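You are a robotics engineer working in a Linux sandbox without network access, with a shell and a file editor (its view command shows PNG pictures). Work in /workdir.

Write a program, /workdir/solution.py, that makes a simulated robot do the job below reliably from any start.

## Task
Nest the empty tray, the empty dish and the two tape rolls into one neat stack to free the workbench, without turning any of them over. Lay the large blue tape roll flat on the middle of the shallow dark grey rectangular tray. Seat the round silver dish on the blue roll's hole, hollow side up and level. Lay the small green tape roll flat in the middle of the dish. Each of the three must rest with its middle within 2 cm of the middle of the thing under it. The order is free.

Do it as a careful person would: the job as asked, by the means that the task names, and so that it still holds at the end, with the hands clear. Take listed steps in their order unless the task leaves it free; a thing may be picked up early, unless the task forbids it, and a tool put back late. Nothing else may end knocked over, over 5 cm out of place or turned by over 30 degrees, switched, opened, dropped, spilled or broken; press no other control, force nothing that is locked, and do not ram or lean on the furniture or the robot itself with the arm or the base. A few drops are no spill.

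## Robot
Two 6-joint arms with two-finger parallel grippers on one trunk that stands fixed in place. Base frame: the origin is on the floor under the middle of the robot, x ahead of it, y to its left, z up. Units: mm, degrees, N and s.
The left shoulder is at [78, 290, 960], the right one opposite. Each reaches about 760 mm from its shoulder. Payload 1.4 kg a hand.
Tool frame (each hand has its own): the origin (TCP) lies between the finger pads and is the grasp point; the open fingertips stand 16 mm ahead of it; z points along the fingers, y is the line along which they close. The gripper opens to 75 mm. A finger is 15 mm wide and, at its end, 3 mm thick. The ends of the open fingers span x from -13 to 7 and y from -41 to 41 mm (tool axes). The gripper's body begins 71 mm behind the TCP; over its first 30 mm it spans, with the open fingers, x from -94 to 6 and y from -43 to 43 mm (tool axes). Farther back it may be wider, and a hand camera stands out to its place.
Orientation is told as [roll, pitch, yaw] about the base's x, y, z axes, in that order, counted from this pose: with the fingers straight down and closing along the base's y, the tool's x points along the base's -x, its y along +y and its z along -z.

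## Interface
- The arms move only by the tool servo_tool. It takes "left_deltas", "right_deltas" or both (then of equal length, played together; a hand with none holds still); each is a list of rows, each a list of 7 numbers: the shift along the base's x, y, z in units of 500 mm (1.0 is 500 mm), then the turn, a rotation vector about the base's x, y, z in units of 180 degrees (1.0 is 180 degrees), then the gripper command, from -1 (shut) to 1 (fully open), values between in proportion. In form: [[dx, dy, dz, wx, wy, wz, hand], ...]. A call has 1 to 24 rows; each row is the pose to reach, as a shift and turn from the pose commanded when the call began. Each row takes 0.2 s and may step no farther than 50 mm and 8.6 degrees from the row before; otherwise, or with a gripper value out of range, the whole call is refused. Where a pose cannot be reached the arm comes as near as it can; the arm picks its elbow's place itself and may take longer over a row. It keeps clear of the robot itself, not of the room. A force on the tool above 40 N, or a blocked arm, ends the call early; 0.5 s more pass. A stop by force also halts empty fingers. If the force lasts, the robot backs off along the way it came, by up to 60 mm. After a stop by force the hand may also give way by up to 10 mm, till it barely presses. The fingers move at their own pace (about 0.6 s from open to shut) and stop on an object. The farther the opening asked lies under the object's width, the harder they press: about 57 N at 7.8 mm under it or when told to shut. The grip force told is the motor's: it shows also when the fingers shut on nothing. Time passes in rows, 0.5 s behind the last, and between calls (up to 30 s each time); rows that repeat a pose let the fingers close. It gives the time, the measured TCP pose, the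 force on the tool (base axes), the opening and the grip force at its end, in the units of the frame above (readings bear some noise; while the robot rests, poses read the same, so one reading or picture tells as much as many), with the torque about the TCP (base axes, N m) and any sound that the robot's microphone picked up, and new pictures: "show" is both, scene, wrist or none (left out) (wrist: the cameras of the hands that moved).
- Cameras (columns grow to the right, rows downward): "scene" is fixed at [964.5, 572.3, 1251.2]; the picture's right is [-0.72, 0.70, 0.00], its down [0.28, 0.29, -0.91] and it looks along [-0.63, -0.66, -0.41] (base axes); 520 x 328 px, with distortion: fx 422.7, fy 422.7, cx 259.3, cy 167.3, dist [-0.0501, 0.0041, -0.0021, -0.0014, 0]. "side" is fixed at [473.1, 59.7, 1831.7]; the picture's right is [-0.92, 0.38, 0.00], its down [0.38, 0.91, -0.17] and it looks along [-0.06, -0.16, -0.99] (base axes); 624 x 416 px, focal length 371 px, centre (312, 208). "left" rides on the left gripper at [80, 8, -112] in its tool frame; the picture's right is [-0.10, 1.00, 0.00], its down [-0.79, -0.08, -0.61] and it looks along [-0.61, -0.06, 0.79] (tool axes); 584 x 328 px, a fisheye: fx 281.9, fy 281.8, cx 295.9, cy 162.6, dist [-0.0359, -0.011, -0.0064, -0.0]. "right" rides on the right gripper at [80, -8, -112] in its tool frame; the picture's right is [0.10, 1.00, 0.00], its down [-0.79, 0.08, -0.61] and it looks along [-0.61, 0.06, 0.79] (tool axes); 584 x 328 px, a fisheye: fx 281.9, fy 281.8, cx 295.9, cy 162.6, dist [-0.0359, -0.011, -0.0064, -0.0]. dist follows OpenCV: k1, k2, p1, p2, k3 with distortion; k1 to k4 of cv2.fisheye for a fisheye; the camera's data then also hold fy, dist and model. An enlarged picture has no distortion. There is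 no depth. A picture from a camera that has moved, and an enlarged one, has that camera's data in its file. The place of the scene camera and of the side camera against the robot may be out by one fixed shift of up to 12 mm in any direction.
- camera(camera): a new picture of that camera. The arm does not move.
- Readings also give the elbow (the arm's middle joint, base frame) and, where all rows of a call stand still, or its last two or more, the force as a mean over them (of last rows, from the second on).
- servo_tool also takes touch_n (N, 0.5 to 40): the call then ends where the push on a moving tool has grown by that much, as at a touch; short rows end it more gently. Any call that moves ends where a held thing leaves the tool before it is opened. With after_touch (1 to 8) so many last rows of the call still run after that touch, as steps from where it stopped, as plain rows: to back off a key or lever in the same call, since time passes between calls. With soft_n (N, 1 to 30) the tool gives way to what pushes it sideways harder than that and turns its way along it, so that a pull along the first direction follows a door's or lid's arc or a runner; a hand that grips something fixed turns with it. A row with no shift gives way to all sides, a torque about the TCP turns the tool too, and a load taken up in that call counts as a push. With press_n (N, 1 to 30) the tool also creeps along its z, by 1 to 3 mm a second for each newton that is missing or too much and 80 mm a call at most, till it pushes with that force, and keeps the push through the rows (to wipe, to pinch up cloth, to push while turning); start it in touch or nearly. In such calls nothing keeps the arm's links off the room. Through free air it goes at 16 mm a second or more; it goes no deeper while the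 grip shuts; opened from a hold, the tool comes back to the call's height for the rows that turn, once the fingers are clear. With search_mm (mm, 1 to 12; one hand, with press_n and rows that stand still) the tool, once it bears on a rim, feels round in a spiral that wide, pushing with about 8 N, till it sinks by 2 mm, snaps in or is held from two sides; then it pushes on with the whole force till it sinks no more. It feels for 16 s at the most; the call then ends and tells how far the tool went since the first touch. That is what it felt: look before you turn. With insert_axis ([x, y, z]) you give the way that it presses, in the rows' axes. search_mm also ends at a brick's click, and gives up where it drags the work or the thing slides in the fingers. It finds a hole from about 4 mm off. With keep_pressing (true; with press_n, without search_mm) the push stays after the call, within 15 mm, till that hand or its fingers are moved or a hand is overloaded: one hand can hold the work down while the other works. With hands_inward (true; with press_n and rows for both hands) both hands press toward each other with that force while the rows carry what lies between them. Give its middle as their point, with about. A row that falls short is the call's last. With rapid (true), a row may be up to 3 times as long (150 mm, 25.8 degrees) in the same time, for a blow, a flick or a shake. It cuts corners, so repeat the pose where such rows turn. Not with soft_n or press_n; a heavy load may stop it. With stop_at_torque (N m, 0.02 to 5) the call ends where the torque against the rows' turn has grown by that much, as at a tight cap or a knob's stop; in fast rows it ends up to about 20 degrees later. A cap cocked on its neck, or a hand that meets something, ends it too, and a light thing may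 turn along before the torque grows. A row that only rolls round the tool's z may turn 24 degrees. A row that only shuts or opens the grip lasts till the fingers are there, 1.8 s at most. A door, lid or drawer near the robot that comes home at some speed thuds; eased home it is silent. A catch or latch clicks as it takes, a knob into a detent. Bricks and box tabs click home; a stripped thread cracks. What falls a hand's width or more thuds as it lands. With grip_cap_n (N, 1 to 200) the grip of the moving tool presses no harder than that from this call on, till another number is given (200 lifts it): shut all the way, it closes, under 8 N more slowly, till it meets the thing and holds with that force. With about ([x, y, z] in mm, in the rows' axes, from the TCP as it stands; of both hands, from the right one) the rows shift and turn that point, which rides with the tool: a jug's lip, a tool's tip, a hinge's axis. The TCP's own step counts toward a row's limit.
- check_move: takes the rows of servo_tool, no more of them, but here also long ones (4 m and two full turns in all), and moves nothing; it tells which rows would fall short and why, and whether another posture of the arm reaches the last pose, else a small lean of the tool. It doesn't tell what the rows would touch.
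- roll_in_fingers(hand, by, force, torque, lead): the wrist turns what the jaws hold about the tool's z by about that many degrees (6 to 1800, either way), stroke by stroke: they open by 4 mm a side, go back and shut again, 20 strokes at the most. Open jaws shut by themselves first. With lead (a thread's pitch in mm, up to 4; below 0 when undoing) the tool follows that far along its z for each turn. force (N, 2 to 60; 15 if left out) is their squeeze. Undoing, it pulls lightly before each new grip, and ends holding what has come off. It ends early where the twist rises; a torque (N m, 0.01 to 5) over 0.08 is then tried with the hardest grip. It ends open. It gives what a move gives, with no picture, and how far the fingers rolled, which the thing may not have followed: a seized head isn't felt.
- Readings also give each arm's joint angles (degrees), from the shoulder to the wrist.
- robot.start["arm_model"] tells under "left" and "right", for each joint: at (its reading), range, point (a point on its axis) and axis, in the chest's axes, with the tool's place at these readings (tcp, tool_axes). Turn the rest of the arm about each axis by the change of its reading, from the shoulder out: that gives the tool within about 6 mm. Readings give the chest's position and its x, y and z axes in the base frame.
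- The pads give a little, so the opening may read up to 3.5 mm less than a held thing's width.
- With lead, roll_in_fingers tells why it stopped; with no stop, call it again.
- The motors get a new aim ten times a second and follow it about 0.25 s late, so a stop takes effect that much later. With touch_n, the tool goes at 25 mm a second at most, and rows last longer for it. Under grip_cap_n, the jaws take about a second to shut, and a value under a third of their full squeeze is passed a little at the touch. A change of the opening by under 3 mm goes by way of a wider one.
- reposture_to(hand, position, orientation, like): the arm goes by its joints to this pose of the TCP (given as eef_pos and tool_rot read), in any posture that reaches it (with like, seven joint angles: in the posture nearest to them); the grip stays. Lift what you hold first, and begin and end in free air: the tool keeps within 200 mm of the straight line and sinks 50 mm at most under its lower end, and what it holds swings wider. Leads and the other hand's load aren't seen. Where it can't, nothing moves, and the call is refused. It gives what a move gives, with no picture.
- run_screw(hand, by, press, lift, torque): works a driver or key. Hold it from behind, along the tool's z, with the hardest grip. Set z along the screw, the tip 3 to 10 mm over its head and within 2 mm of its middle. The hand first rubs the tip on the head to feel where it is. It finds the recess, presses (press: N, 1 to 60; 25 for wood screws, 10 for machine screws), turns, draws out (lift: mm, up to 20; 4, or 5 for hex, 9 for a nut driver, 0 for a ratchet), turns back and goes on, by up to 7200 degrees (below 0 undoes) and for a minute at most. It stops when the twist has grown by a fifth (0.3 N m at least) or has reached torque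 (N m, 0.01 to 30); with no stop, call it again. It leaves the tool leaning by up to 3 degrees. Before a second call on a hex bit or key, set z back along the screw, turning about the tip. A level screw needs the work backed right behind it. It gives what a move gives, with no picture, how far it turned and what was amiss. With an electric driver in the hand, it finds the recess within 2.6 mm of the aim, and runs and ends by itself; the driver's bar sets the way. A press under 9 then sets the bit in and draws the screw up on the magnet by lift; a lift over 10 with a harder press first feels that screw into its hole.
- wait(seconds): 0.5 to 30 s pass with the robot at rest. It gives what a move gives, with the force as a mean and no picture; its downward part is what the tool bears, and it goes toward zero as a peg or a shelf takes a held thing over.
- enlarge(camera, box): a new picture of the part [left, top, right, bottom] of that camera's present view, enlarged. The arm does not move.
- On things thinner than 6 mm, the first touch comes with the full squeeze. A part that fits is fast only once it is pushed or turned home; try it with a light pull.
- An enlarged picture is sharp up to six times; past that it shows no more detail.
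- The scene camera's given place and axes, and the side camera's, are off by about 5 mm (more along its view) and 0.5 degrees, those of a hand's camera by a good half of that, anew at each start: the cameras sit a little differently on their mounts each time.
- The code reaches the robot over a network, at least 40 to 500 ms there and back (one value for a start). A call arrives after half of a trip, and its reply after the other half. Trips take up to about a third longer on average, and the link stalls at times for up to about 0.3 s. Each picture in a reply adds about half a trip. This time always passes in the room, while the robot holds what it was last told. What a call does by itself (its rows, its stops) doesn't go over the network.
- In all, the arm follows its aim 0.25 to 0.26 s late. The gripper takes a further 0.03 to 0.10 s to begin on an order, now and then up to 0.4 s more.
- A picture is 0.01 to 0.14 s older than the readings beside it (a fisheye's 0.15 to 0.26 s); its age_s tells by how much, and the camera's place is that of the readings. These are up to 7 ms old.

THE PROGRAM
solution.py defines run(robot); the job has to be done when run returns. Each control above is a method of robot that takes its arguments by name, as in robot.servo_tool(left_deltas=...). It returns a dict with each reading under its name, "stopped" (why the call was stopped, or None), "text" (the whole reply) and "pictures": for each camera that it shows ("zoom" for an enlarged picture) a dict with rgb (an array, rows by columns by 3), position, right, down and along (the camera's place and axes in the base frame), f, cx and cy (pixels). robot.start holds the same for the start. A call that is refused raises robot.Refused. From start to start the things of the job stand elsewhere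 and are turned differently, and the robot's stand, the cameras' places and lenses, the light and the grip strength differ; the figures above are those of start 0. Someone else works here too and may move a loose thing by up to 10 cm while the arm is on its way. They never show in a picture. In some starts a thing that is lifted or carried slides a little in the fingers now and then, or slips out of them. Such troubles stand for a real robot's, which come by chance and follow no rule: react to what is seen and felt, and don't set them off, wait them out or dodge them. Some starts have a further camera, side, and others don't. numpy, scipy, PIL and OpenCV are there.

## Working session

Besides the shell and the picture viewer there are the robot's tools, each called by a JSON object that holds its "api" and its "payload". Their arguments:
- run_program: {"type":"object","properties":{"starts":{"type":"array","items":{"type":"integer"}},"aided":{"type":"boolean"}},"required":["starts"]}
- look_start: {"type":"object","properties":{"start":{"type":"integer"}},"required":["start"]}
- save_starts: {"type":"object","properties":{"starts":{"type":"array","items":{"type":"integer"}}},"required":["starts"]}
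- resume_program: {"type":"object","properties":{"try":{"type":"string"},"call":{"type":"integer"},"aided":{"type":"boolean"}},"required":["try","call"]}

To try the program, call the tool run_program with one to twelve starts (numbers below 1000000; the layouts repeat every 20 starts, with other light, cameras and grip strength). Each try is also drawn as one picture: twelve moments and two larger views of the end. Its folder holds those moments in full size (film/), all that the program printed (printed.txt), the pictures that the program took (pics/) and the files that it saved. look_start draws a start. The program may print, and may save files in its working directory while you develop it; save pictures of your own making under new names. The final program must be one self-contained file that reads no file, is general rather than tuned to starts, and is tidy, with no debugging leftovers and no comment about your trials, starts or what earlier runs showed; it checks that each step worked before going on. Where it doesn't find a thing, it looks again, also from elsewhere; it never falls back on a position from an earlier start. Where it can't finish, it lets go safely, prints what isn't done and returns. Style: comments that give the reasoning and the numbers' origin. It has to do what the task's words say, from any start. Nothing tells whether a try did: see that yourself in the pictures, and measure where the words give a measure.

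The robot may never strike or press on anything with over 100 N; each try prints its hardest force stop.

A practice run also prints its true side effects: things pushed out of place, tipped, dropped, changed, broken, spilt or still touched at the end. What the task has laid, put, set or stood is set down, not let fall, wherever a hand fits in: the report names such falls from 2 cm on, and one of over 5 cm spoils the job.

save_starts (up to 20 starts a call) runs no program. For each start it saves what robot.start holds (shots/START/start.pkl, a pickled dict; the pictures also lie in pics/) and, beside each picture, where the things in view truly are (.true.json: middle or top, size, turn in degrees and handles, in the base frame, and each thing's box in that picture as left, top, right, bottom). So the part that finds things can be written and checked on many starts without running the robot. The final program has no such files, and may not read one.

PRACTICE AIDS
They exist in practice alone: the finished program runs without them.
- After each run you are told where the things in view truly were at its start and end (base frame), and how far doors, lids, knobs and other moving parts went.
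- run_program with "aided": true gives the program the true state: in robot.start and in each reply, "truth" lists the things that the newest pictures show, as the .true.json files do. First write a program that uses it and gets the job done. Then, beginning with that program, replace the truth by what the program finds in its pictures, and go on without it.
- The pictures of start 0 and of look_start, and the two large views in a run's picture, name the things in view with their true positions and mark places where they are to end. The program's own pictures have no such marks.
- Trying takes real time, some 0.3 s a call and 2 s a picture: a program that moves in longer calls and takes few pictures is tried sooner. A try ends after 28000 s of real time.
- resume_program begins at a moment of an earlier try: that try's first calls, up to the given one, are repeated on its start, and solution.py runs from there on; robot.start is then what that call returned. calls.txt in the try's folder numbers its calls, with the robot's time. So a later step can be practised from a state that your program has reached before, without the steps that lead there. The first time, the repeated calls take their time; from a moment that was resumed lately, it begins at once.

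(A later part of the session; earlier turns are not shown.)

```bash
cd /workdir/dev && sed -n 1,480p main.py
```

```text
"""Nests a tray, a blue tape roll, a dish and a green tape roll into one stack.

The arms' readings are several degrees off, and the blue roll has only 4 mm to spare in the
tray. So the fixed cameras only tell where to go; every grip and every set-down is aimed with
the hand's camera, by fitting the things' known outlines to the picture. After each step the
stack is measured, and the lowest layer that is not right is done next (or again).
Units: mm and degrees, in the base frame.
"""
import itertools
from dataclasses import dataclass

import cv2
import numpy as np
from scipy.spatial.transform import Rotation

BENCH = 780.0  # height of the bench top; the close looks make up for 2 cm either way
CLEAR = 30.0  # height kept over things on the way: the arm may be 20 mm lower than it is sent
UP = np.array([0.0, 0.0, 1.0])
DOWN = np.diag([-1.0, 1.0, -1.0])  # the tool's axes at roll = pitch = yaw = 0


# ---------------------------------------------------------------- geometry

def turn(vector):
    return Rotation.from_rotvec(vector, degrees=True).as_matrix()


def turn_of(matrix):
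    return Rotation.from_matrix(matrix).as_rotvec(degrees=True)


def norm(v):
    return np.linalg.norm(v, axis=-1)


def unit(v):
    return v / np.maximum(norm(v), 1e-9)[..., None]


def ramp(x, zero, one):
    return np.clip((x - zero) / (one - zero), 0, 1)


def box(xs, ys, zs):
    return np.array(list(itertools.product(xs, ys, zs)), float)


def swing(a, b):
    """The shortest turn (as a vector) that takes direction a to direction b."""
    axis = np.cross(a, b)
    return unit(axis) * np.degrees(np.arctan2(norm(axis), a @ b))


class Pose:
    """A frame: origin p, axes in the columns of R. A thing's origin is the middle of its foot."""

    def __init__(self, p=(0, 0, 0), R=np.eye(3)):
        self.p, self.R = np.array(p, float), np.array(R, float)

    def __matmul__(self, other):
        if isinstance(other, Pose):
            return Pose(self @ other.p, self.R @ other.R)
        return np.asarray(other) @ self.R.T + self.p

    def __sub__(self, other):
        """The shift and the turn that lead here from other."""
        return np.r_[self.p - other.p, turn_of(self.R @ other.R.T)]

    def __add__(self, change):
        return self.moved(change[:3], change[3:])

    def inv(self):
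        R = np.linalg.inv(self.R)  # the transpose would multiply rounding errors from fit to fit
        return Pose(-R @ self.p, R)

    def moved(self, shift=(0, 0, 0), by=(0, 0, 0)):
        return Pose(self.p + shift, turn(by) @ self.R)

    @property
    def tilt(self):
        return norm(swing(self.R[:, 2], UP))


# ---------------------------------------------------------------- the things and the hand
# The sizes are the things' measured ones. In a thing's own frame:
#   edges(eye)  lists the edges seen from eye as (points, tangents, outward directions); the
#               thing's colour lies on the inner side of each;
#   outside     is the distance from the outline seen from above, negative inside;
#   gap         is the distance of points from the thing's walls.

def line(a, b, out, count):
    points = np.linspace(a, b, count)
    return points, 0 * points + unit(b - a), 0 * points + out


@dataclass
class Grip:
    """Where the fingers take a round thing."""
    radius: float  # from the thing's axis to the point between the fingers, at its top
    lean: float  # of the gripped wall
    depth: float  # of the fingertips under the top, which leaves them 4 to 6 mm off the floor
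    width: float  # of what is gripped
    opening: float  # on the way in
    release: float  # on the way out, where there is less room
    give: int = 0  # how far it may lean as it is set down; a degree adds 4 mm to the reach


class Round:
    yaws = (0,)
    _angles = np.radians(np.arange(0, 360, 5))
    out = np.c_[np.cos(_angles), np.sin(_angles), 0 * _angles]

    def circle(self, radius, z, where=slice(None), sign=1):
        out = self.out[where]
        return radius * out + z * UP, np.cross(UP, out), sign * out

    def outside(self, x, y):
        return np.hypot(x, y) - self.radius

    def corners(self):
        return np.r_[self.radius * self.out + self.height * UP, self.foot * self.out]


class Roll(Round):
    def __init__(self, name, colour, radius, core, height, weight, grip):
        self.name, self.colour, self.grip = name, colour, grip
        self.weight = weight  # estimated, in N; the soft arm sags under it
        self.radius = self.foot = radius
        self.core = core  # outer radius of the cardboard core, which is 3 mm thick
        self.height = self.seat = height  # seat: the height at which it bears the next thing

    def edges(self, eye):
        near = self.out @ eye > self.radius
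        found = [self.circle(self.radius, 0, near), self.circle(self.radius, self.height, near)]
        # Seen nearly edge on, the top is too thin for its colour to show, except at the sides.
        wide = abs(np.cross(self.out, unit(eye))[:, 2]) + 5 * (eye[2] - self.height) / norm(eye) > 1.1
        found += [self.circle(self.radius, self.height, ~near & wide),
                  self.circle(self.core, self.height, wide, sign=-1)]
        if near.sum() > 12:  # the two upright lines where the wall turns away
            aside = np.degrees(np.arccos(self.radius / norm(eye[:2])))
            for angle in (-aside, aside):
                out = turn(angle * UP) @ unit(eye * [1, 1, 0])
                found.append(line(self.radius * out + 2 * UP, self.radius * out + (self.height - 2) * UP, out, 8))
        return found

    def gap(self, x, y, z):
        r = np.hypot(x, y)
        return np.maximum(np.maximum(r - self.radius, self.core - 3 - r), z - self.height)


class Dish(Round):
    name, colour = "dish", "silver"
    radius, foot, height, seat, core, weight = 62.0, 47.5, 26.0, 6.0, 0.0, 1.6
    grip = Grip(radius=61, lean=31, depth=17, width=2, opening=22, release=20)

    def edges(self, eye):
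        floor = self.foot * self.out + self.seat * UP
        at_rim = floor + (eye - floor) * (self.height - self.seat) / max(eye[2] - self.seat, 1)
        return [self.circle(self.radius, self.height),
                self.circle(self.foot, self.seat, norm(at_rim[:, :2]) < self.radius - 5)]

    def gap(self, x, y, z):
        lean = np.radians(self.grip.lean)
        across = (np.hypot(x, y) - self.grip.radius) * np.cos(lean) - (z - self.height) * np.sin(lean)
        return np.maximum(abs(across) - 1, z - self.height)


class Tray:
    name, colour = "tray", "dark"
    half = np.array([63.9, 75.9])
    radius, height, seat, core = 99.0, 16.0, 6.0, 0.0
    yaws = range(-90, 90, 6)
    rounding = 4.5  # of its corners

    def edges(self, eye):
        """Its silhouette: the foot of the near walls, the rim of the far ones, corners between."""
        middles, out = [], []
        for k in range(4):
            normals = Round.out[1:18:4] @ turn(90 * k * UP).T
            corner = np.r_[np.sign(normals[0, :2]) * (self.half - self.rounding), 0]
            side = Round.out[18 * k]
            middles += [*np.linspace(2 * (corner @ side) * side - corner, corner, 16), *[corner] * 5]
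            out += [*[side] * 16, *normals]
        out = np.array(out)
        points = middles + self.rounding * out
        near = ((eye - points) * out).sum(1) > 0
        points += np.where(near[:, None], UP - out, (self.height - 0.3) * UP)  # the foot is bevelled
        found = [(points, np.cross(UP, out), out)]
        for i in np.flatnonzero(near != np.roll(near, 1)):
            aside = unit(np.cross(UP, eye - middles[i]))
            aside *= np.sign(aside @ out[i])
            foot = middles[i] + self.rounding * aside
            found.append(line(foot + 3 * UP, foot + (self.height - 3) * UP, aside, 8))
        return found

    def outside(self, x, y):
        return np.maximum(abs(x) - self.half[0], abs(y) - self.half[1])

    def corners(self):
        return box(*np.outer(self.half, (-1, 1)), (0, self.height))

    def gap(self, x, y, z):
        return np.maximum(abs(self.outside(x, y) + 1.5) - 2, z - self.height)


TRAY, DISH = Tray(), Dish()
# The blue roll is wider than the jaws and is taken by its wall; the green one fits between them.
BLUE = Roll("blue roll", "blue", 56.0, 41.0, 25.0, 1.0,
            Grip(radius=47, lean=0, depth=20, width=18, opening=40, release=28))
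GREEN = Roll("green roll", "green", 31.0, 20.4, 19.0, 0.2,
             Grip(radius=0, lean=0, depth=15, width=62, opening=75, release=72, give=5))
STACK = (TRAY, BLUE, DISH, GREEN)
UNDER = dict(zip(STACK[1:], STACK))


class Hand:
    """The gripper's shape in the tool frame, measured in the hand cameras' pictures."""
    colour = "dark"
    # Per fully open finger: inner edge, outer edge at the tip, outer edge farther up, end.
    _lines = np.array([
        [-14.8, -39.8, 14.0, -46.3, -41.6, -20.6], [4.4, -42.3, 13.1, 4.4, -44.5, 0.9],
        [5.6, -46.1, -12.4, 6.2, -56.3, -38.4], [3.4, -39.4, 19.2, 3.4, -40.2, 19.2],
        [-13.6, 38.2, 12.7, -44.0, 39.9, -20.7], [2.2, 43.1, 13.2, 1.9, 45.6, 1.2],
        [1.3, 49.7, -11.4, 1.4, 60.6, -37.4], [3.3, 39.0, 19.3, 3.3, 39.8, 19.3]]).reshape(8, 2, 3)
    # A finger is a wedge: 10 mm wide and 3 mm thick at its end, wider towards -x farther up.
    face = np.array([(x, 0, z) for z in (16, 12, 8, 4, 0, -5, -12, -20, -30, -42)
                     for x in np.linspace(5, -5 - 0.8 * (16 - z), 4)])
    back = face + np.interp(face[:, 2], (-42, -12, 0, 16), (24, 11, 7, 3.5))[:, None] * [0, 1, 0]
    body = np.r_[box((6, -44, -94), (-60, 0, 60), (-62,)), box((-15, -110), (-50, 50), (-140,))]
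    camera = box((64, 80, 96), (-24, 0, 24), (-96, -112, -128))

    def edges(self, eye):
        return [line(a, b, np.sign(((0, -a[1], 0), (0, a[1], 0), (0, a[1], 0), UP)[i % 4]),
                     6 if i % 4 == 3 else 12) for i, (a, b) in enumerate(self._lines)]

    def fingers(self, opening):
        one = np.r_[self.face, self.back] + [0, opening / 2, 0]
        return one, one * [1, -1, 1]

    def points(self, opening):
        return np.concatenate([*self.fingers(opening), self.body, self.camera])


HAND = Hand()


# ---------------------------------------------------------------- seeing

@dataclass
class Fit:
    poses: dict  # by thing
    support: float  # share of the visible outline that lies on an edge in the picture
    seen: float  # share of the outline that is visible, summed over the things
    spread: np.ndarray  # covariance of the shift and turn
    surprise: float  # how far height and lean are from the guess, in standard deviations
    SURE = 0.62  # a true fit that is half in view has a merit above 0.7, a wrong one under 0.6

    @property
    def merit(self):
        return self.support * min(1.0, 0.6 + self.seen) - 0.006 * self.surprise ** 2


def best_of(fits):
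    return max((fit for fit in fits if fit), key=lambda fit: fit.merit, default=None)


def doubt(across, height, lean, heading):
    """The covariance of a pose that may be off by so much."""
    return np.diag(np.square([across, across, height, lean, lean, heading], dtype=float))


def carried(poses, thing, pose):
    """The poses, moved as one so that thing comes to pose."""
    move = pose @ poses[thing].inv()
    return {t: move @ p for t, p in poses.items()}


def sample(image, uv):
    uv = uv.astype(np.float32)
    return cv2.remap(image, uv[..., 0], uv[..., 1], cv2.INTER_LINEAR)


class View:
    """One picture and the camera that took it."""

    def __init__(self, picture, camera=None):
        self.picture = picture
        axes = np.array([picture[k] for k in ("right", "down", "along")]).T
        self.camera = camera or Pose(picture["position"], axes)
        self.cover = {}  # poses of things that may hide others
        self.fisheye = picture.get("model") == "fisheye"
        rgb = cv2.GaussianBlur(np.asarray(picture["rgb"], np.float32), (0, 0), 0.7) + 4
        self.free = np.zeros(rgb.shape[:2], np.float32)  # 1 where the picture may show a thing
        self.free[2:-2, 2:-2] = 1
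        if self.fisheye:  # its picture is a disc with black corners
            v, u = np.indices(self.free.shape)
            self.free[np.hypot(u - picture["cx"], v - picture["cy"]) > 0.48 * rgb.shape[1]] = 0
        # Colours are taken relative to the bench's wood, which cancels light and colour cast.
        self.rgb = rgb / self.wood(rgb)
        r, g, b = np.log(self.rgb).transpose(2, 0, 1)
        # b - r is 0 for wood, 0.2 to 0.5 for anything grey and 0.6 to 1.3 for the blue tape.
        blue = ramp(b - r, 0.45, 0.65) * ramp(b - g, 0.2, 0.35)
        green = ramp(g - (r + b) / 2, 0.08, 0.2)
        plain = ramp(b - r, 0.8, 0.55) * (1 - green)
        grey, light = ramp(b - r, 0.06, 0.18), self.rgb[..., 1]
        self.colours = {
            "blue": blue, "green": green,
            "dark": plain * np.maximum(grey * ramp(light, 0.95, 0.75), ramp(light, 0.5, 0.35)),
            "silver": plain * grey * ramp(light, 0.2, 0.4),
            "wood": (1 - green) * ramp(abs(b - r), 0.35, 0.25) * ramp(light, 0.5, 0.65)}

    def wood(self, rgb):
        """The commonest bright colour on the bench in front of the robot."""
        grid = np.mgrid[330:750:6, -450:450:6, BENCH:BENCH + 1][..., 0].transpose(1, 2, 0)
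        uv = self.project(grid)
        pixels = sample(rgb, uv)[sample(self.free, uv) > 0.99]
        if len(pixels) < 50:
            pixels = rgb.reshape(-1, 3)
        return np.median(pixels[pixels[:, 0] >= 0.7 * np.percentile(pixels[:, 0], 90)], axis=0)

    def project(self, points):
        pic = self.picture
        local = (points - self.camera.p) @ self.camera.R
        x, y = (local[..., i] / np.maximum(local[..., 2], 1e-3) for i in (0, 1))
        k, r2 = pic.get("dist"), x * x + y * y + 1e-12
        if self.fisheye:
            a = np.minimum(np.arctan(np.sqrt(r2)), 1.3)
            scale = a * (1 + sum(c * a ** (2 * i + 2) for i, c in enumerate(k))) / np.sqrt(r2)
            x, y = x * scale, y * scale
        elif k is not None:
            r2 = np.minimum(r2, 2.0)  # the polynomial folds back far outside the picture
            scale = 1 + k[0] * r2 + k[1] * r2 ** 2 + k[4] * r2 ** 3
            x, y = (x * scale + 2 * k[2] * x * y + k[3] * (r2 + 2 * x * x),
                    y * scale + 2 * k[3] * x * y + k[2] * (r2 + 2 * y * y))
        uv = np.stack([pic["cx"] + pic["f"] * x, pic["cy"] + pic.get("fy", pic["f"]) * y], -1)
        return np.clip(uv, -5000, 5000)

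    def hide(self, corners, margin=3):
        """Leaves out of later searches what lies behind the convex body with these corners."""
        if len(corners) < 20:  # a fisheye bends the lines between corners
            corners = (corners[:, None] + corners[None]).reshape(-1, 3) / 2
        hull = cv2.convexHull(self.project(corners).round().astype(np.int32))
        cv2.fillConvexPoly(self.free, hull, 0)
        cv2.polylines(self.free, [hull], True, 0, 2 * margin)

    def candidates(self, thing, guess, within, count=3):
        """Likely poses within so many mm of guess, in its plane.

        The picture is redrawn as seen from above, at the height of the thing's top. There the
        top has its true shape, and a template scores colour inside, other colour round it and
        edges along it.
        """
        cell = 3.0 if within > 60 else 2.0
        n = int((thing.radius + 12) / cell)
        m = n + int(within / cell)
        x, y = np.meshgrid(*[np.arange(-m, m + 1) * cell] * 2)
        top, foot = (self.project(guess @ np.dstack([x, y, 0 * x + z])) for z in (thing.height, 0))
        free = (sample(self.free, top) > 0.99).astype(np.float32)
        colour = sample(self.colours[thing.colour], top) * free
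        # A side wall shows beside the top, but not at the same place at both heights.
        beside = np.minimum(colour, sample(self.colours[thing.colour], foot))
        flat = cv2.GaussianBlur(sample(self.rgb, top), (0, 0), 0.7)
        dy, dx = np.gradient(flat, axis=(0, 1))
        edge = ((dx + 1j * dy) ** 2).sum(-1)  # squared, so that either sign of a step counts
        edge *= cv2.erode(free, np.ones((3, 3))) / (abs(edge) + 0.004)

        def match(image, kernel):
            return cv2.filter2D(image.astype(np.float32), -1, kernel.astype(np.float32))

        small = (slice(m - n, m + n + 1),) * 2
        scores = []
        for yaw in thing.yaws:
            at = (x[small] + 1j * y[small]) * np.exp(-1j * np.radians(yaw))
            d = thing.outside(at.real, at.imag)
            ny, nx = np.gradient(d, cell)
            inner, outer, rim = (k / k.sum() for k in (
                (d < -1) & (abs(at) >= thing.core), (d > 2) & (d < 12) | (abs(at) < thing.core - 3),
                abs(d) < cell))
            normal = rim * (nx + 1j * ny) ** 2
            scores.append(match(colour, inner) / np.maximum(match(free, inner), 0.5)
                          - 0.7 * match(beside, outer) / np.maximum(match(free, outer), 0.1)
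                          + (match(edge.real, normal.real) + match(edge.imag, normal.imag))
                          / np.maximum(match(free, rim), 0.5) - 0.1 * np.sin(np.radians(yaw)) ** 2)
        scores = np.array(scores) * (np.hypot(x, y) <= within)
        least = max(0.45, 0.7 * scores.max())
        for _ in range(count):
            k, i, j = np.unravel_index(scores.argmax(), scores.shape)
            if scores[k, i, j] < least:
                return
            yield guess @ Pose([x[i, j], y[i, j], 0], turn(thing.yaws[k] * UP))
            scores[:, np.hypot(x - x[i, j], y - y[i, j]) < 4 * cell + within / 20] = 0

    def outline(self, thing, poses, reach):
        """For each point of the outline: the strength of the picture's edges along its normal."""
        pose, eye = poses[thing], self.camera.p
        points, along, out = map(np.concatenate, zip(*thing.edges(pose.inv() @ eye)))
        points, along, out = pose @ points, along @ pose.R.T, out @ pose.R.T
        uv = self.project(points)
        tangent = unit(self.project(points + along) - uv)
        normal = tangent[:, ::-1] * [1, -1]
        normal *= np.sign(((self.project(points + out) - uv) * normal).sum(1))[:, None]
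        steps = np.arange(-reach - 2, reach + 2.1, 0.5)
        across = uv[:, None] + steps[:, None] * normal[:, None]
        rgb, colour = (sum(sample(image, across + s * tangent[:, None]) for s in (-1, 0, 1)) / 3
                       for image in (self.rgb, self.colours[thing.colour]))
        free = sample(self.free, across) > 0.99
        step = norm(rgb[:, 5:-3] - rgb[:, 3:-5]) / (0.3 + rgb[:, 4:-4, 1])
        gate = ramp(colour[:, :-8] - 0.6 * colour[:, 8:], 0.0, 0.7) * free[:, :-8] * free[:, 8:]
        # Only peaks count; a parabola through three samples places them between the samples.
        a, b, c = step[:, :-2], step[:, 1:-1], step[:, 2:]
        strength = (b > a) * (b >= c) * gate[:, 1:-1] * ramp(b, 0.015, 0.06) * np.sqrt(b)
        offset = steps[5:-5] + 0.25 * np.clip((c - a) / np.maximum(2 * b - a - c, 1e-6), -1, 1)
        seen = free[:, len(steps) // 2 - 4] & free[:, len(steps) // 2 + 4]
        rays = points + np.arange(1, min(norm(eye - pose.p) - 20, 220), 3)[:, None, None] * unit(eye - points)
        for other, at in (self.cover | poses).items():
            if other is not thing and norm(at.p - pose.p) < 260:
                x, y, z = (at.inv() @ rays).T
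                floor = (other is DISH) & (np.hypot(x, y) < DISH.foot) & (z < DISH.seat - 2)
                seen &= ~((z > -1) & (floor | (other.gap(x, y, z) < 1.2))).any(1)
        return seen, points[seen], normal[seen], strength[seen], offset[seen]

    def fit(self, guess, covariance, catch=7):
        """Moves the things in guess as one, until their outlines lie on the picture's edges.
        It heeds edges up to catch mm away at first, and ever nearer ones after that."""
        poses, first, prior = guess, next(iter(guess)), np.linalg.inv(covariance)
        px_per_mm = self.picture["f"] / norm(guess[first].p - self.camera.p)
        for reach in np.geomspace(catch * np.clip(px_per_mm, 0.6, 1.7), 2.5, 5 + catch // 3):
            seen, points, normal, strength, offset = map(np.concatenate, zip(
                *(self.outline(thing, poses, round(2 * reach) / 2) for thing in poses)))
            if len(points) < 15:
                return None
            best = (strength * np.exp(-(offset / reach) ** 2)).argmax(1)
            rows = np.arange(len(points))
            miss, found = offset[rows, best], strength[rows, best] > 0.05
            pose, uv = poses[first], self.project(points)
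            slope = np.array([((self.project((pose + d) @ pose.inv() @ points) - uv) * normal).sum(1)
                              for d in 0.1 * np.eye(6)]).T * 10
            back, change = guess[first] - pose, np.zeros(6)
            for _ in range(4):
                # Neighbouring points err alike, so each counts as good to 2 px only.
                weight = found / (1 + ((miss - slope @ change) / (0.4 * reach)) ** 2) ** 2 / 2 ** 2
                spread = np.linalg.inv(slope.T * weight @ slope + prior)
                change = spread @ (slope.T @ (weight * miss) + prior @ back)
            poses = carried(poses, first, pose + change)
        # Several things fit less closely, since their places on one another were measured too.
        on_edge = found & (abs(miss - slope @ change) < np.clip(0.8 * px_per_mm, 0.8, 1.5) * len(poses) ** 0.5)
        off = (change - back)[2:5]
        return Fit(poses, on_edge.mean(), seen.mean() * len(poses), spread, np.sqrt(off @ prior[2:5, 2:5] @ off))

    def find(self, guess, within, covariance):
        """The best fit of the things in guess, wherever one of them shows within so many mm."""
        fits = []
        for thing in guess:
            for pose, catch in itertools.product(self.candidates(thing, guess[thing], within), (16, 7)):
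                if fit := self.fit(carried(guess, thing, pose), covariance, catch):
                    # One corner of the tray fits just as well with the tray turned by a right angle.
                    fit.surprise = np.hypot(fit.surprise, 4 * pose.R[:, 0] @ guess[thing].R[:, 1])
                    if fit.merit > 0.88:
                        return fit
                    fits.append(fit)
        return best_of(fits)


# ---------------------------------------------------------------- moving

def angles(R):
    """A tool's orientation as lean (two numbers) and heading. A load stays level while only
    the heading changes, and a heading never wraps within the wrist's range."""
    *_, z, w = Rotation.from_matrix(R @ DOWN).as_quat(canonical=True)
    heading = 2 * np.degrees(np.arctan2(z, w))
    return np.r_[turn_of(turn(-heading * UP) @ R @ DOWN)[:2], heading]


def between(a, b, step, angle=7):
    """Tool poses from a (left out) to b, at most step mm and angle degrees apart."""
    first, last = angles(a.R), angles(b.R)
    count = int(max(norm(b.p - a.p) / step, norm(last - first) / angle)) + 1
    return [Pose(p, turn(w * UP) @ turn(w * [1, 1, 0]) @ DOWN)
            for p, w in zip(np.linspace(a.p, b.p, count + 1), np.linspace(first, last, count + 1))][1:]
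```

```bash
cd /workdir/dev && sed -n 481,920p main.py
```

```text
class Setback(Exception):
    """A step did not work; the job looks again and goes on from what it finds."""


class Arm:
    """One arm. Its methods take true poses, as far as its looks have told the truth."""
    # Degrees by which each joint stays behind its command, fitted to its readings after moves
    # either way: by friction, by more friction per m of reach, and per N m of load.
    FRICTION = np.array([0.16, 0.1, 0.33, 0.33, 0.26, 0.2])
    PER_REACH = np.array([0, 1.1, 0.1, 0, 0, 0])
    PER_LOAD = np.array([0, 0.65, 0.55, 5.5, 5.5, 5])
    # Each joint truly stands off its reading by a fixed angle, which a Kalman filter learns from
    # the looks. This covariance gives the 2 to 6 degrees at the hand that the manual names.
    OFFSETS = np.diag(np.square([0.8, 1, 1.5, 3, 1.3, 3.2]))

    def __init__(self, robot, side):
        self.robot, self.side = robot, side
        start = robot.start
        self.base = np.multiply(start["arm_model"][side]["point"][0], [1, 1, 0]) + start["chest position"]
        self.note(start)
        self.aim = self.reading  # the commanded pose
        self.sag = np.zeros(6)  # what the joints lag by besides friction
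        self.offsets, self.spread = np.zeros(6), self.OFFSETS
        self.opening = 75.0
        self.held = self.grip = None  # a thing and its pose in the tool frame
        self.slipped = False  # whether a move ended because the load left the fingers
        self.blocked = []  # poses that the hand could not get to
        self.parked = False
        self.picture = start["pictures"][side]
        self.mount = self.reading.inv() @ View(self.picture).camera
        self.mount_support = 0.5
        self.calibrate()

    def note(self, reply):
        rpy = Rotation.from_euler("xyz", reply[self.side + "_tool_rot"], degrees=True)
        self.reading = Pose(reply[self.side + "_eef_pos"], rpy.as_matrix() @ DOWN)
        self.width = reply[self.side + "_width"]

    def calibrate(self):
        """The camera sits up to 7 mm off on its mount; the open fingers in its picture tell how."""
        if self.mount_support < 0.95 and self.width > 74.5:
            fit = View(self.picture, self.mount).fit({HAND: Pose()}, doubt(4, 4, 0.3, 0.3))
            if fit and fit.support > self.mount_support:
                self.mount, self.mount_support = fit.poses[HAND].inv() @ self.mount, fit.support

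    def outward(self, point):
        return unit((point - self.base) * [1, 1, 0])

    def leaned(self, point, angle):
        """The turn that lays a hand at point flatter by angle."""
        return turn(angle * np.cross(self.outward(point), UP))

    def posture(self, reading):
        """The strain, and the joints' places and axes, at this reading of the tool's pose.

        The strain is 0 for an easy pose and 1 at the end of the reach, a joint's range or the room.
        The link lengths are those of arm_model: shoulder 20 mm off the base axis, upper arm
        264, forearm 252 (cranked by 13.8 degrees), wrist 74, and the TCP 166 ahead and 44 aside.
        """
        x, _, z = reading.R.T
        wrist = reading.p - 166.3 * z - 44 * x
        out = self.outward(wrist)
        aside = np.array([-out[1], out[0], 0])
        pitch = np.arctan2(z @ out, -z[2])
        across = out * np.cos(pitch) + UP * np.sin(pitch)
        shoulder, pivot = self.base + 20 * out, wrist - 74 * (out * np.sin(pitch) - UP * np.cos(pitch))
        ahead, above = (pivot - shoulder) @ out, (pivot - shoulder)[2]
        span = np.hypot(ahead, above)
        slope = np.arctan2(above, ahead) - np.arccos(
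            np.clip((span ** 2 + 252.2 ** 2 - 264 ** 2) / (2 * 252.2 * span), -1, 1))
        elbow = pivot - 252.2 * (out * np.cos(slope) + UP * np.sin(slope))
        wrist_pitch = 90 - 13.8 + np.degrees(slope - pitch)
        wrist_yaw = np.degrees(np.arcsin(np.clip(z @ aside, -1, 1)))
        wrist_roll = np.degrees(np.arccos(np.clip(-x @ across, -1, 1)))
        # check_move has the hand's camera meet the robot's cross beam behind x = 187, below z = 960.
        camera = reading @ [80, 0, -112]
        to_beam = max(camera[0] - 187, camera[2] - 960)
        strain = max(0, (span - 450) / 63, (230 - ahead) / 90, (abs(wrist_pitch) - 65) / 20,
                     (abs(wrist_yaw) - 55) / 28, (wrist_roll - 85) / 29, (50 - to_beam) / 35)
        return strain, [self.base, shoulder, elbow, pivot, wrist, wrist], [UP, aside, aside, aside, across, z]

    def jacobian(self, reading, point):
        """The shift of point, riding with the tool, and its turn, per degree of each joint."""
        _, places, axes = self.posture(reading)
        return np.c_[np.radians(np.cross(axes, point - places)), axes].T

    def effect(self, reading, point):
        """How the joints' offsets show at point. Sideways they don't matter, since the things
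        are measured by the same readings."""
        return self.jacobian(reading, point) * np.array([0, 0, 1, 1, 1, 1])[:, None]

    def error(self, reading):
        return self.effect(reading, reading.p) @ self.offsets

    @property
    def tool(self):
        return self.reading + self.error(self.reading)

    def as_read(self, pose, rounds=3):
        """What the arm reads when the tool is truly at pose."""
        reading = pose
        for _ in range(rounds):
            reading = pose + -self.error(reading)
        return reading

    def doubt(self, point):
        """How far off a level thing at point may appear in height, lean and heading."""
        effect = self.effect(self.reading, point)
        return effect @ self.spread @ effect.T + doubt(0, 0.7, 0.2, 1)

    def correct(self, point, off, spread):
        """Learns from such a thing's appearing off in height, lean and perhaps heading."""
        rows = slice(2, 2 + len(off))
        if off @ np.linalg.solve(self.doubt(point)[rows, rows], off) > 16:  # what was learnt is wrong
            self.spread = self.spread + self.OFFSETS / 4
        expected = self.doubt(point)[rows, rows]
        gain = self.spread @ self.effect(self.reading, point)[rows].T @ np.linalg.inv(expected)
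        self.offsets = self.offsets - gain @ off
        self.spread = self.spread - gain @ (expected - spread[rows, rows]) @ gain.T

    def strain(self, pose):
        return self.posture(self.as_read(pose, 1))[0]

    def relief(self, reading, most):
        """The least shift to or from the shoulder that brings the strain down to most."""
        shifts = np.outer(sorted(range(-300, 100), key=abs), self.outward(reading.p))
        return next((s for s in shifts if self.posture(Pose(reading.p + s, reading.R))[0] <= most), shifts[0])

    def within_reach(self, pose, most=0.97):
        return pose.moved(self.relief(self.as_read(pose), most))

    def steering(self, reading):
        """The Jacobian at the tool and its inverse, which is damped for the stretched arm."""
        J = self.jacobian(reading, reading.p)
        return J, np.linalg.solve(J.T @ J + 0.02 * np.eye(6), J.T)

    def send(self, aims, show="none"):
        """Commands these poses, one a row."""
        while aims:
            part, aims = aims[:24], aims[24:]
            rows = [[*(aim - self.aim) / np.repeat((500, 180), 3), self.opening / 37.5 - 1] for aim in part]
            try:
                reply = self.robot.servo_tool(**{self.side + "_deltas": np.array(rows).tolist()}, show=show)
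            except self.robot.Refused as refusal:
                raise Setback(f"a move was refused: {refusal}") from refusal
            self.note(reply)
            self.aim = self.reading if reply["stopped"] or "out of reach" in reply["text"] else part[-1]
            if reply["stopped"]:
                if "left the tool" in reply["stopped"]:
                    self.slipped = True
                else:
                    self.blocked.append(self.tool)
                raise Setback(reply["stopped"])
        return reply

    def follow(self, poses, step=40):
        """Goes through these poses. Each joint is led by its friction, the way it is to turn."""
        path = [self.reading]
        for pose in poses:
            path += between(path[-1], self.as_read(pose), step)
        aims, turned = [self.aim], np.zeros(6)
        J, inverse = self.steering(self.reading)
        lag = inverse @ (self.aim - self.reading)
        rest = (self.aim - self.reading) - J @ lag
        for a, b in zip(path, path[1:]):
            way = inverse @ (b - a)
            lever = np.degrees(J[2]) / 1000
            lack = (self.sag + self.PER_LOAD * lever * (self.held.weight if self.held else 0)
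                    + np.sign(way) * (self.FRICTION + self.PER_REACH * abs(lever)) - lag)
            # A missing lead is made up at once; one that has proved needful fades slowly.
            lag = lag + lack * (1 - np.exp(-abs(way) / np.where(lack * way > 0, 0.25, 2)))
            rest = rest * np.exp(-norm(way) / 10)
            turned += abs(way)
            J, inverse = self.steering(b)
            aim = b + (J @ lag + rest)
            aims += between(aims[-1], aim.moved(self.relief(aim, 1.03)), 48, 8.4)  # the limits of a row
        # The joints' play, about 0.3 degrees, may lie the other way after a move.
        self.spread = self.spread + np.diag(0.3 ** 2 * np.minimum(turned / 30, 1))
        self.send(aims[1:])
        # What is left is learnt slowly and within bounds, lest a touch be taken for sag.
        unforeseen = np.clip(inverse @ (self.aim - self.reading) - lag, -0.6, 0.6)
        self.sag = np.clip(self.sag + 0.3 * (1 - np.exp(-turned)) * unforeseen, -0.8, 0.8)

    def settle(self, pose, tolerance):
        """Moves the command on by what is still missing."""
        for _ in range(4):
            if norm(self.tool.p - pose.p) <= tolerance:
                break
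            self.follow([pose])
        if norm(self.tool.p - pose.p) > tolerance + 25:
            self.blocked.append(pose)
            raise Setback(f"the {self.side} arm did not get where it was sent")

    def ease(self, goal, way, step=5):
        """Creeps to goal in the direction way and puts the drift right at each step. It gives
        up after three steps that gain nothing, when the soft arm presses with about 8 N."""
        left = [np.inf] * 3
        while True:
            left.append((goal.p - self.tool.p) @ way)
            if left[-1] < 1 or left[-4] - left[-1] < 1.5:
                return
            self.follow([goal.moved(-max(left[-1] - step, 0) * way)])

    def set_opening(self, opening):
        self.opening = opening
        self.send([self.aim] * 4)

    def masked_view(self, tool, opening):
        """The hand camera's last picture, without the parts that show the gripper."""
        view = View(self.picture, tool @ self.mount)
        for finger in HAND.fingers(opening):
            view.hide(tool @ np.r_[finger, finger[finger[:, 2] < -40] - 22 * UP], 4)
        view.hide(tool @ box((6, -60), (-64, 64), (-58, -100)), 4)
        return view

    def view(self, cover):
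        """A picture at rest. It is 0.26 s old at most, which the still row outlasts."""
        self.picture = self.send([self.aim], show="wrist")["pictures"][self.side]
        self.calibrate()
        view = self.masked_view(self.tool, self.width)
        view.cover = cover
        return view


# ---------------------------------------------------------------- planning

def grasp(thing, side, tilt):
    """The tool's pose in the thing's frame.

    The fingers lie flat on the gripped wall. Within that plane they may be tilted, which
    is what gives the arm its reach: about 480 mm upright, 680 mm at 50 degrees.
    """
    grip = thing.grip
    R = turn([0, -tilt, 0]) @ DOWN
    face = HAND.face @ R.T
    rise = -grip.depth - face[:, 2].min()
    middle = face[face[:, 2] + rise < 0, 0].mean()
    wall = Pose([0, side * grip.radius, thing.height], turn([-side * grip.lean, 0, 0]))
    return wall @ Pose([-middle, 0, rise], R)


def way_out(tool):
    """Up within the plane of the fingers, so that they slide off a wall."""
    y = tool.R[:, 1]
    return unit(UP - (UP @ y) * y)


def drawn_out(tool, by):
    return tool.moved(by * way_out(tool))


def spun(pose, heading):
    return pose @ Pose(R=turn(heading * UP))


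def without_spin(pose):
    return Pose(pose.p, turn(swing(UP, pose.R[:, 2])))


@dataclass
class Plan:
    cost: float
    arm: Arm
    grasp: Pose
    heading: float
    goal: np.ndarray


# ---------------------------------------------------------------- the job

class Job:
    def __init__(self, robot):
        self.robot = robot
        self.arms = [Arm(robot, "left"), Arm(robot, "right")]
        self.fixed = [name for name in ("side", "scene") if name in robot.start["pictures"]]
        self.views = [View(robot.start["pictures"][name]) for name in self.fixed]
        self.where = {}  # poses of the things that lie somewhere and have been found
        self.flat = set()  # those known to lie level, on the bench or on their seat
        self.last = {}  # where lost things were seen last
        self.unchecked = [TRAY]  # things that need a close look before the job goes on

    # ---- finding

    def scan(self, thing, least):
        """The thing's rough pose from the fixed cameras, or None if their shares of its outline
        add up to less than least. A dark corner shows up to 0.7 of a tray's outline to one camera."""
        if isinstance(thing, Roll):  # nothing else has its colour, and glare may take much of its outline
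            least = 0.15
        found = [[(fit.support * fit.seen, fit.poses[thing])
                  for pose in view.candidates(thing, Pose([500, 0, BENCH]), 550, 4) for catch in (16, 7)
                  if (fit := view.fit({thing: pose}, doubt(20, 3, 0.5, 10), catch))
                  and self.reachable(fit.poses[thing].p)] for view in self.views]
        best = None
        for _, pose in itertools.chain(*found):
            # A camera that looks flatly over the bench may be 80 mm off.
            agreeing = [max(near, key=lambda f: f[0]) for fits in found
                        if (near := [f for f in fits if norm(f[1].p - pose.p) < 80])]
            total = sum(share for share, _ in agreeing)
            if total > least:  # the side camera comes first: it looks from above, which is truer
                least, best = total, agreeing[0][1]
        return best

    def reachable(self, point):
        """The reach is 700 mm at most; 60 more allow for a rough measurement."""
        return point[0] > 200 and min(norm((point - arm.base)[:2]) for arm in self.arms) < 760

    def lay(self, thing, pose, z):
        """Notes that thing lies level at the height z."""
        R = turn(swing(pose.R[:, 2], UP)) @ pose.R if thing is TRAY else np.eye(3)
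        self.where[thing] = Pose([*pose.p[:2], z], R)
        self.flat.add(thing)

    def lose(self, thing):
        self.last[thing] = self.where.pop(thing)
        self.flat.discard(thing)

    def missing(self):
        return [thing for thing in STACK if thing not in self.where]

    def find_missing(self):
        """Looks where a thing was last, then where the fixed cameras show it, then all over."""
        for thing in STACK:
            if thing in self.missing() and thing in self.last:
                self.survey(self.last.pop(thing).p)
        if self.missing():
            for arm in self.arms:
                self.park(arm)
            self.views = [View(self.robot.camera(camera=name)["pictures"][name]) for name in self.fixed]
            for thing in STACK:
                if thing in self.missing() and (pose := self.scan(thing, 0.4)):
                    self.survey(pose.p)
        for y, x in itertools.product((330, 100, -100, -330), (400, 600)):
            if self.missing():
                self.survey(np.array([x, y, BENCH]))

    def overlook(self, arm, point, height):
        """Takes the empty hand to where its camera looks steeply down on point."""
        point = np.array([*point[:2], BENCH])
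        out = arm.outward(point)
        R = turn(np.degrees(np.arctan2(out[1], out[0])) * UP) @ turn([0, -12, 0]) @ DOWN
        back = min(0.55 * height - 65, norm((point - arm.base)[:2]) - 270)
        self.travel(arm, arm.within_reach(Pose(point - back * out + height * UP, R), 0.9), 75)

    def survey(self, point):
        """Looks round point for the missing things, on the bench and on top of one another."""
        arm = self.nearest_arm(point)
        self.overlook(arm, point, 190)
        view = arm.view(self.where)
        for thing in list(self.where):  # its neighbours are measured in the same picture
            if thing is self.pile(thing)[0] and norm((self.where[thing].p - point)[:2]) < 220:
                self.anchor(arm, view, self.pile(thing), 40)
        covariance = arm.doubt(point) + doubt(20, 5, 2, 10)
        for thing in STACK[::-1] * 2:  # twice, as each one found tells what it hides of the others
            if thing in self.missing():
                heights = (0, TRAY.seat + BLUE.seat) if thing in (DISH, GREEN) else (0,)
                guesses = [Pose([*point[:2], BENCH + z], turn(yaw * UP))
                           for z in heights for yaw in thing.yaws if yaw % 90 == 0]
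                fit = self.locate_loose(view, thing, guesses, 200, covariance)
                # One corner doesn't tell the tray from other dark things.
                if fit and self.reachable(fit.poses[thing].p) and (thing is not TRAY or fit.support * fit.seen > 0.45):
                    self.where.update(fit.poses)
                    self.unchecked.append(thing)

    def nearest_arm(self, point):
        """An arm that is out already is preferred to fetching the other."""
        return min(self.arms, key=lambda arm: norm(point - arm.base) + 130 * arm.parked)

    def locate(self, view, guess, within, covariance):
        """The fit of the things in guess to a hand camera's view, or None."""
        fit = view.fit(guess, covariance)
        merit = fit.merit if fit else 0
        if merit < 0.85:
            other = view.find(guess, within, covariance + doubt(10, 4, 1, 5))
            if other and other.merit > max(merit + 0.04, Fit.SURE):
                return other
        # The dish's rim shows badly against the grey room, so less will do where it was expected.
        expected = fit and DISH in guess and norm(fit.poses[DISH].p - guess[DISH].p) < 8
        return fit if merit > (0.45 if expected else Fit.SURE) else None

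    def locate_loose(self, view, thing, guesses, within, covariance):
        """The same for a thing that may lean. A ring's picture fits two leans, so one is only
        believed where it fits clearly better and has the thing resting on something."""
        fit = best_of(self.locate(view, {thing: guess}, within, covariance) for guess in guesses)
        if thing is TRAY or fit and fit.merit > 0.7:
            return fit
        fits = [view.find({thing: Pose(guesses[0].p + 0.7 * lean * UP, turn(lean * axis))},
                          within, covariance + doubt(10, 6, 6, 0))
                for lean, axis in itertools.product((12, 26), Round.out[::9])]
        return best_of(f for f in fits if f and f.merit > max(fit.merit + 0.1 if fit else 0, Fit.SURE)
                       and self.rests(thing, f.poses[thing])) or fit

    def rests(self, thing, pose):
        """Whether thing, lying at pose, touches something and runs through nothing, to 8 mm."""
        corners = thing.corners()
        points = pose @ np.concatenate([corners * [k, k, k == 1] for k in (1, 0.8, 0.6, 0.4)])
        return abs(min(self.gap(points, thing), points[:, 2].min() - BENCH)) < 8

    def overlap(self, a, b):
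        """Whether one lies over the other, if only with its edge."""
        if {a, b} <= self.flat and abs(self.where[a].p[2] - self.where[b].p[2]) < 1:
            return False
        if a is TRAY:
            a, b = b, a
        return self.outside(b, self.where[a].p) < a.radius - 2

    def outside(self, thing, point):
        return thing.outside(*(self.where[thing].inv() @ point)[:2])

    def pile(self, thing):
        """The thing and all that lie over or under it, or over or under those."""
        pile = [thing]
        for member in pile:
            pile += [t for t in self.where if t not in pile and self.overlap(t, member)]
        return sorted(pile, key=STACK.index)

    def look_at_load(self, arm, view):
        """Measures how the held thing sits in the fingers, as it may slide at any time."""
        thing = arm.held
        fit = view.fit({thing: arm.tool @ arm.grip}, doubt(2, 2, 2, 1))
        support = fit.support if fit else 0
        if support < 0.8:  # it can only shift and swing between the pads
            slid = best_of(view.fit({thing: arm.tool @ Pose([x, 0, 8 + z], turn([0, a, 0]))
                                     @ Pose(-8 * UP) @ arm.grip}, doubt(6, 6, 6, 1))
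                           for x, z, a in itertools.product((-7, 0, 7), (0, 7), range(-24, 25, 8)))
            if slid and slid.support > max(support + 0.1, 0.55):
                fit, support = slid, slid.support
        if support < 0.4:  # edge on, half of a roll's outline may show no edge
            raise Setback(f"the {thing.name} is not seen in the fingers")
        arm.grip = arm.tool.inv() @ fit.poses[thing]
        view.hide(fit.poses[thing] @ thing.corners())

    def anchor(self, arm, view, pile, within):
        """Finds the part of pile that is known to lie level at a known height, fitted as one.
        It shows how far the arm's readings are off. Returns False if it is not there."""
        level = [t for t in pile if t in self.flat]
        if not level:
            return True
        first, known = level[0], self.where[level[0]]
        covariance = arm.doubt(known.p) + doubt(within / 6, 0, 0, 0)
```

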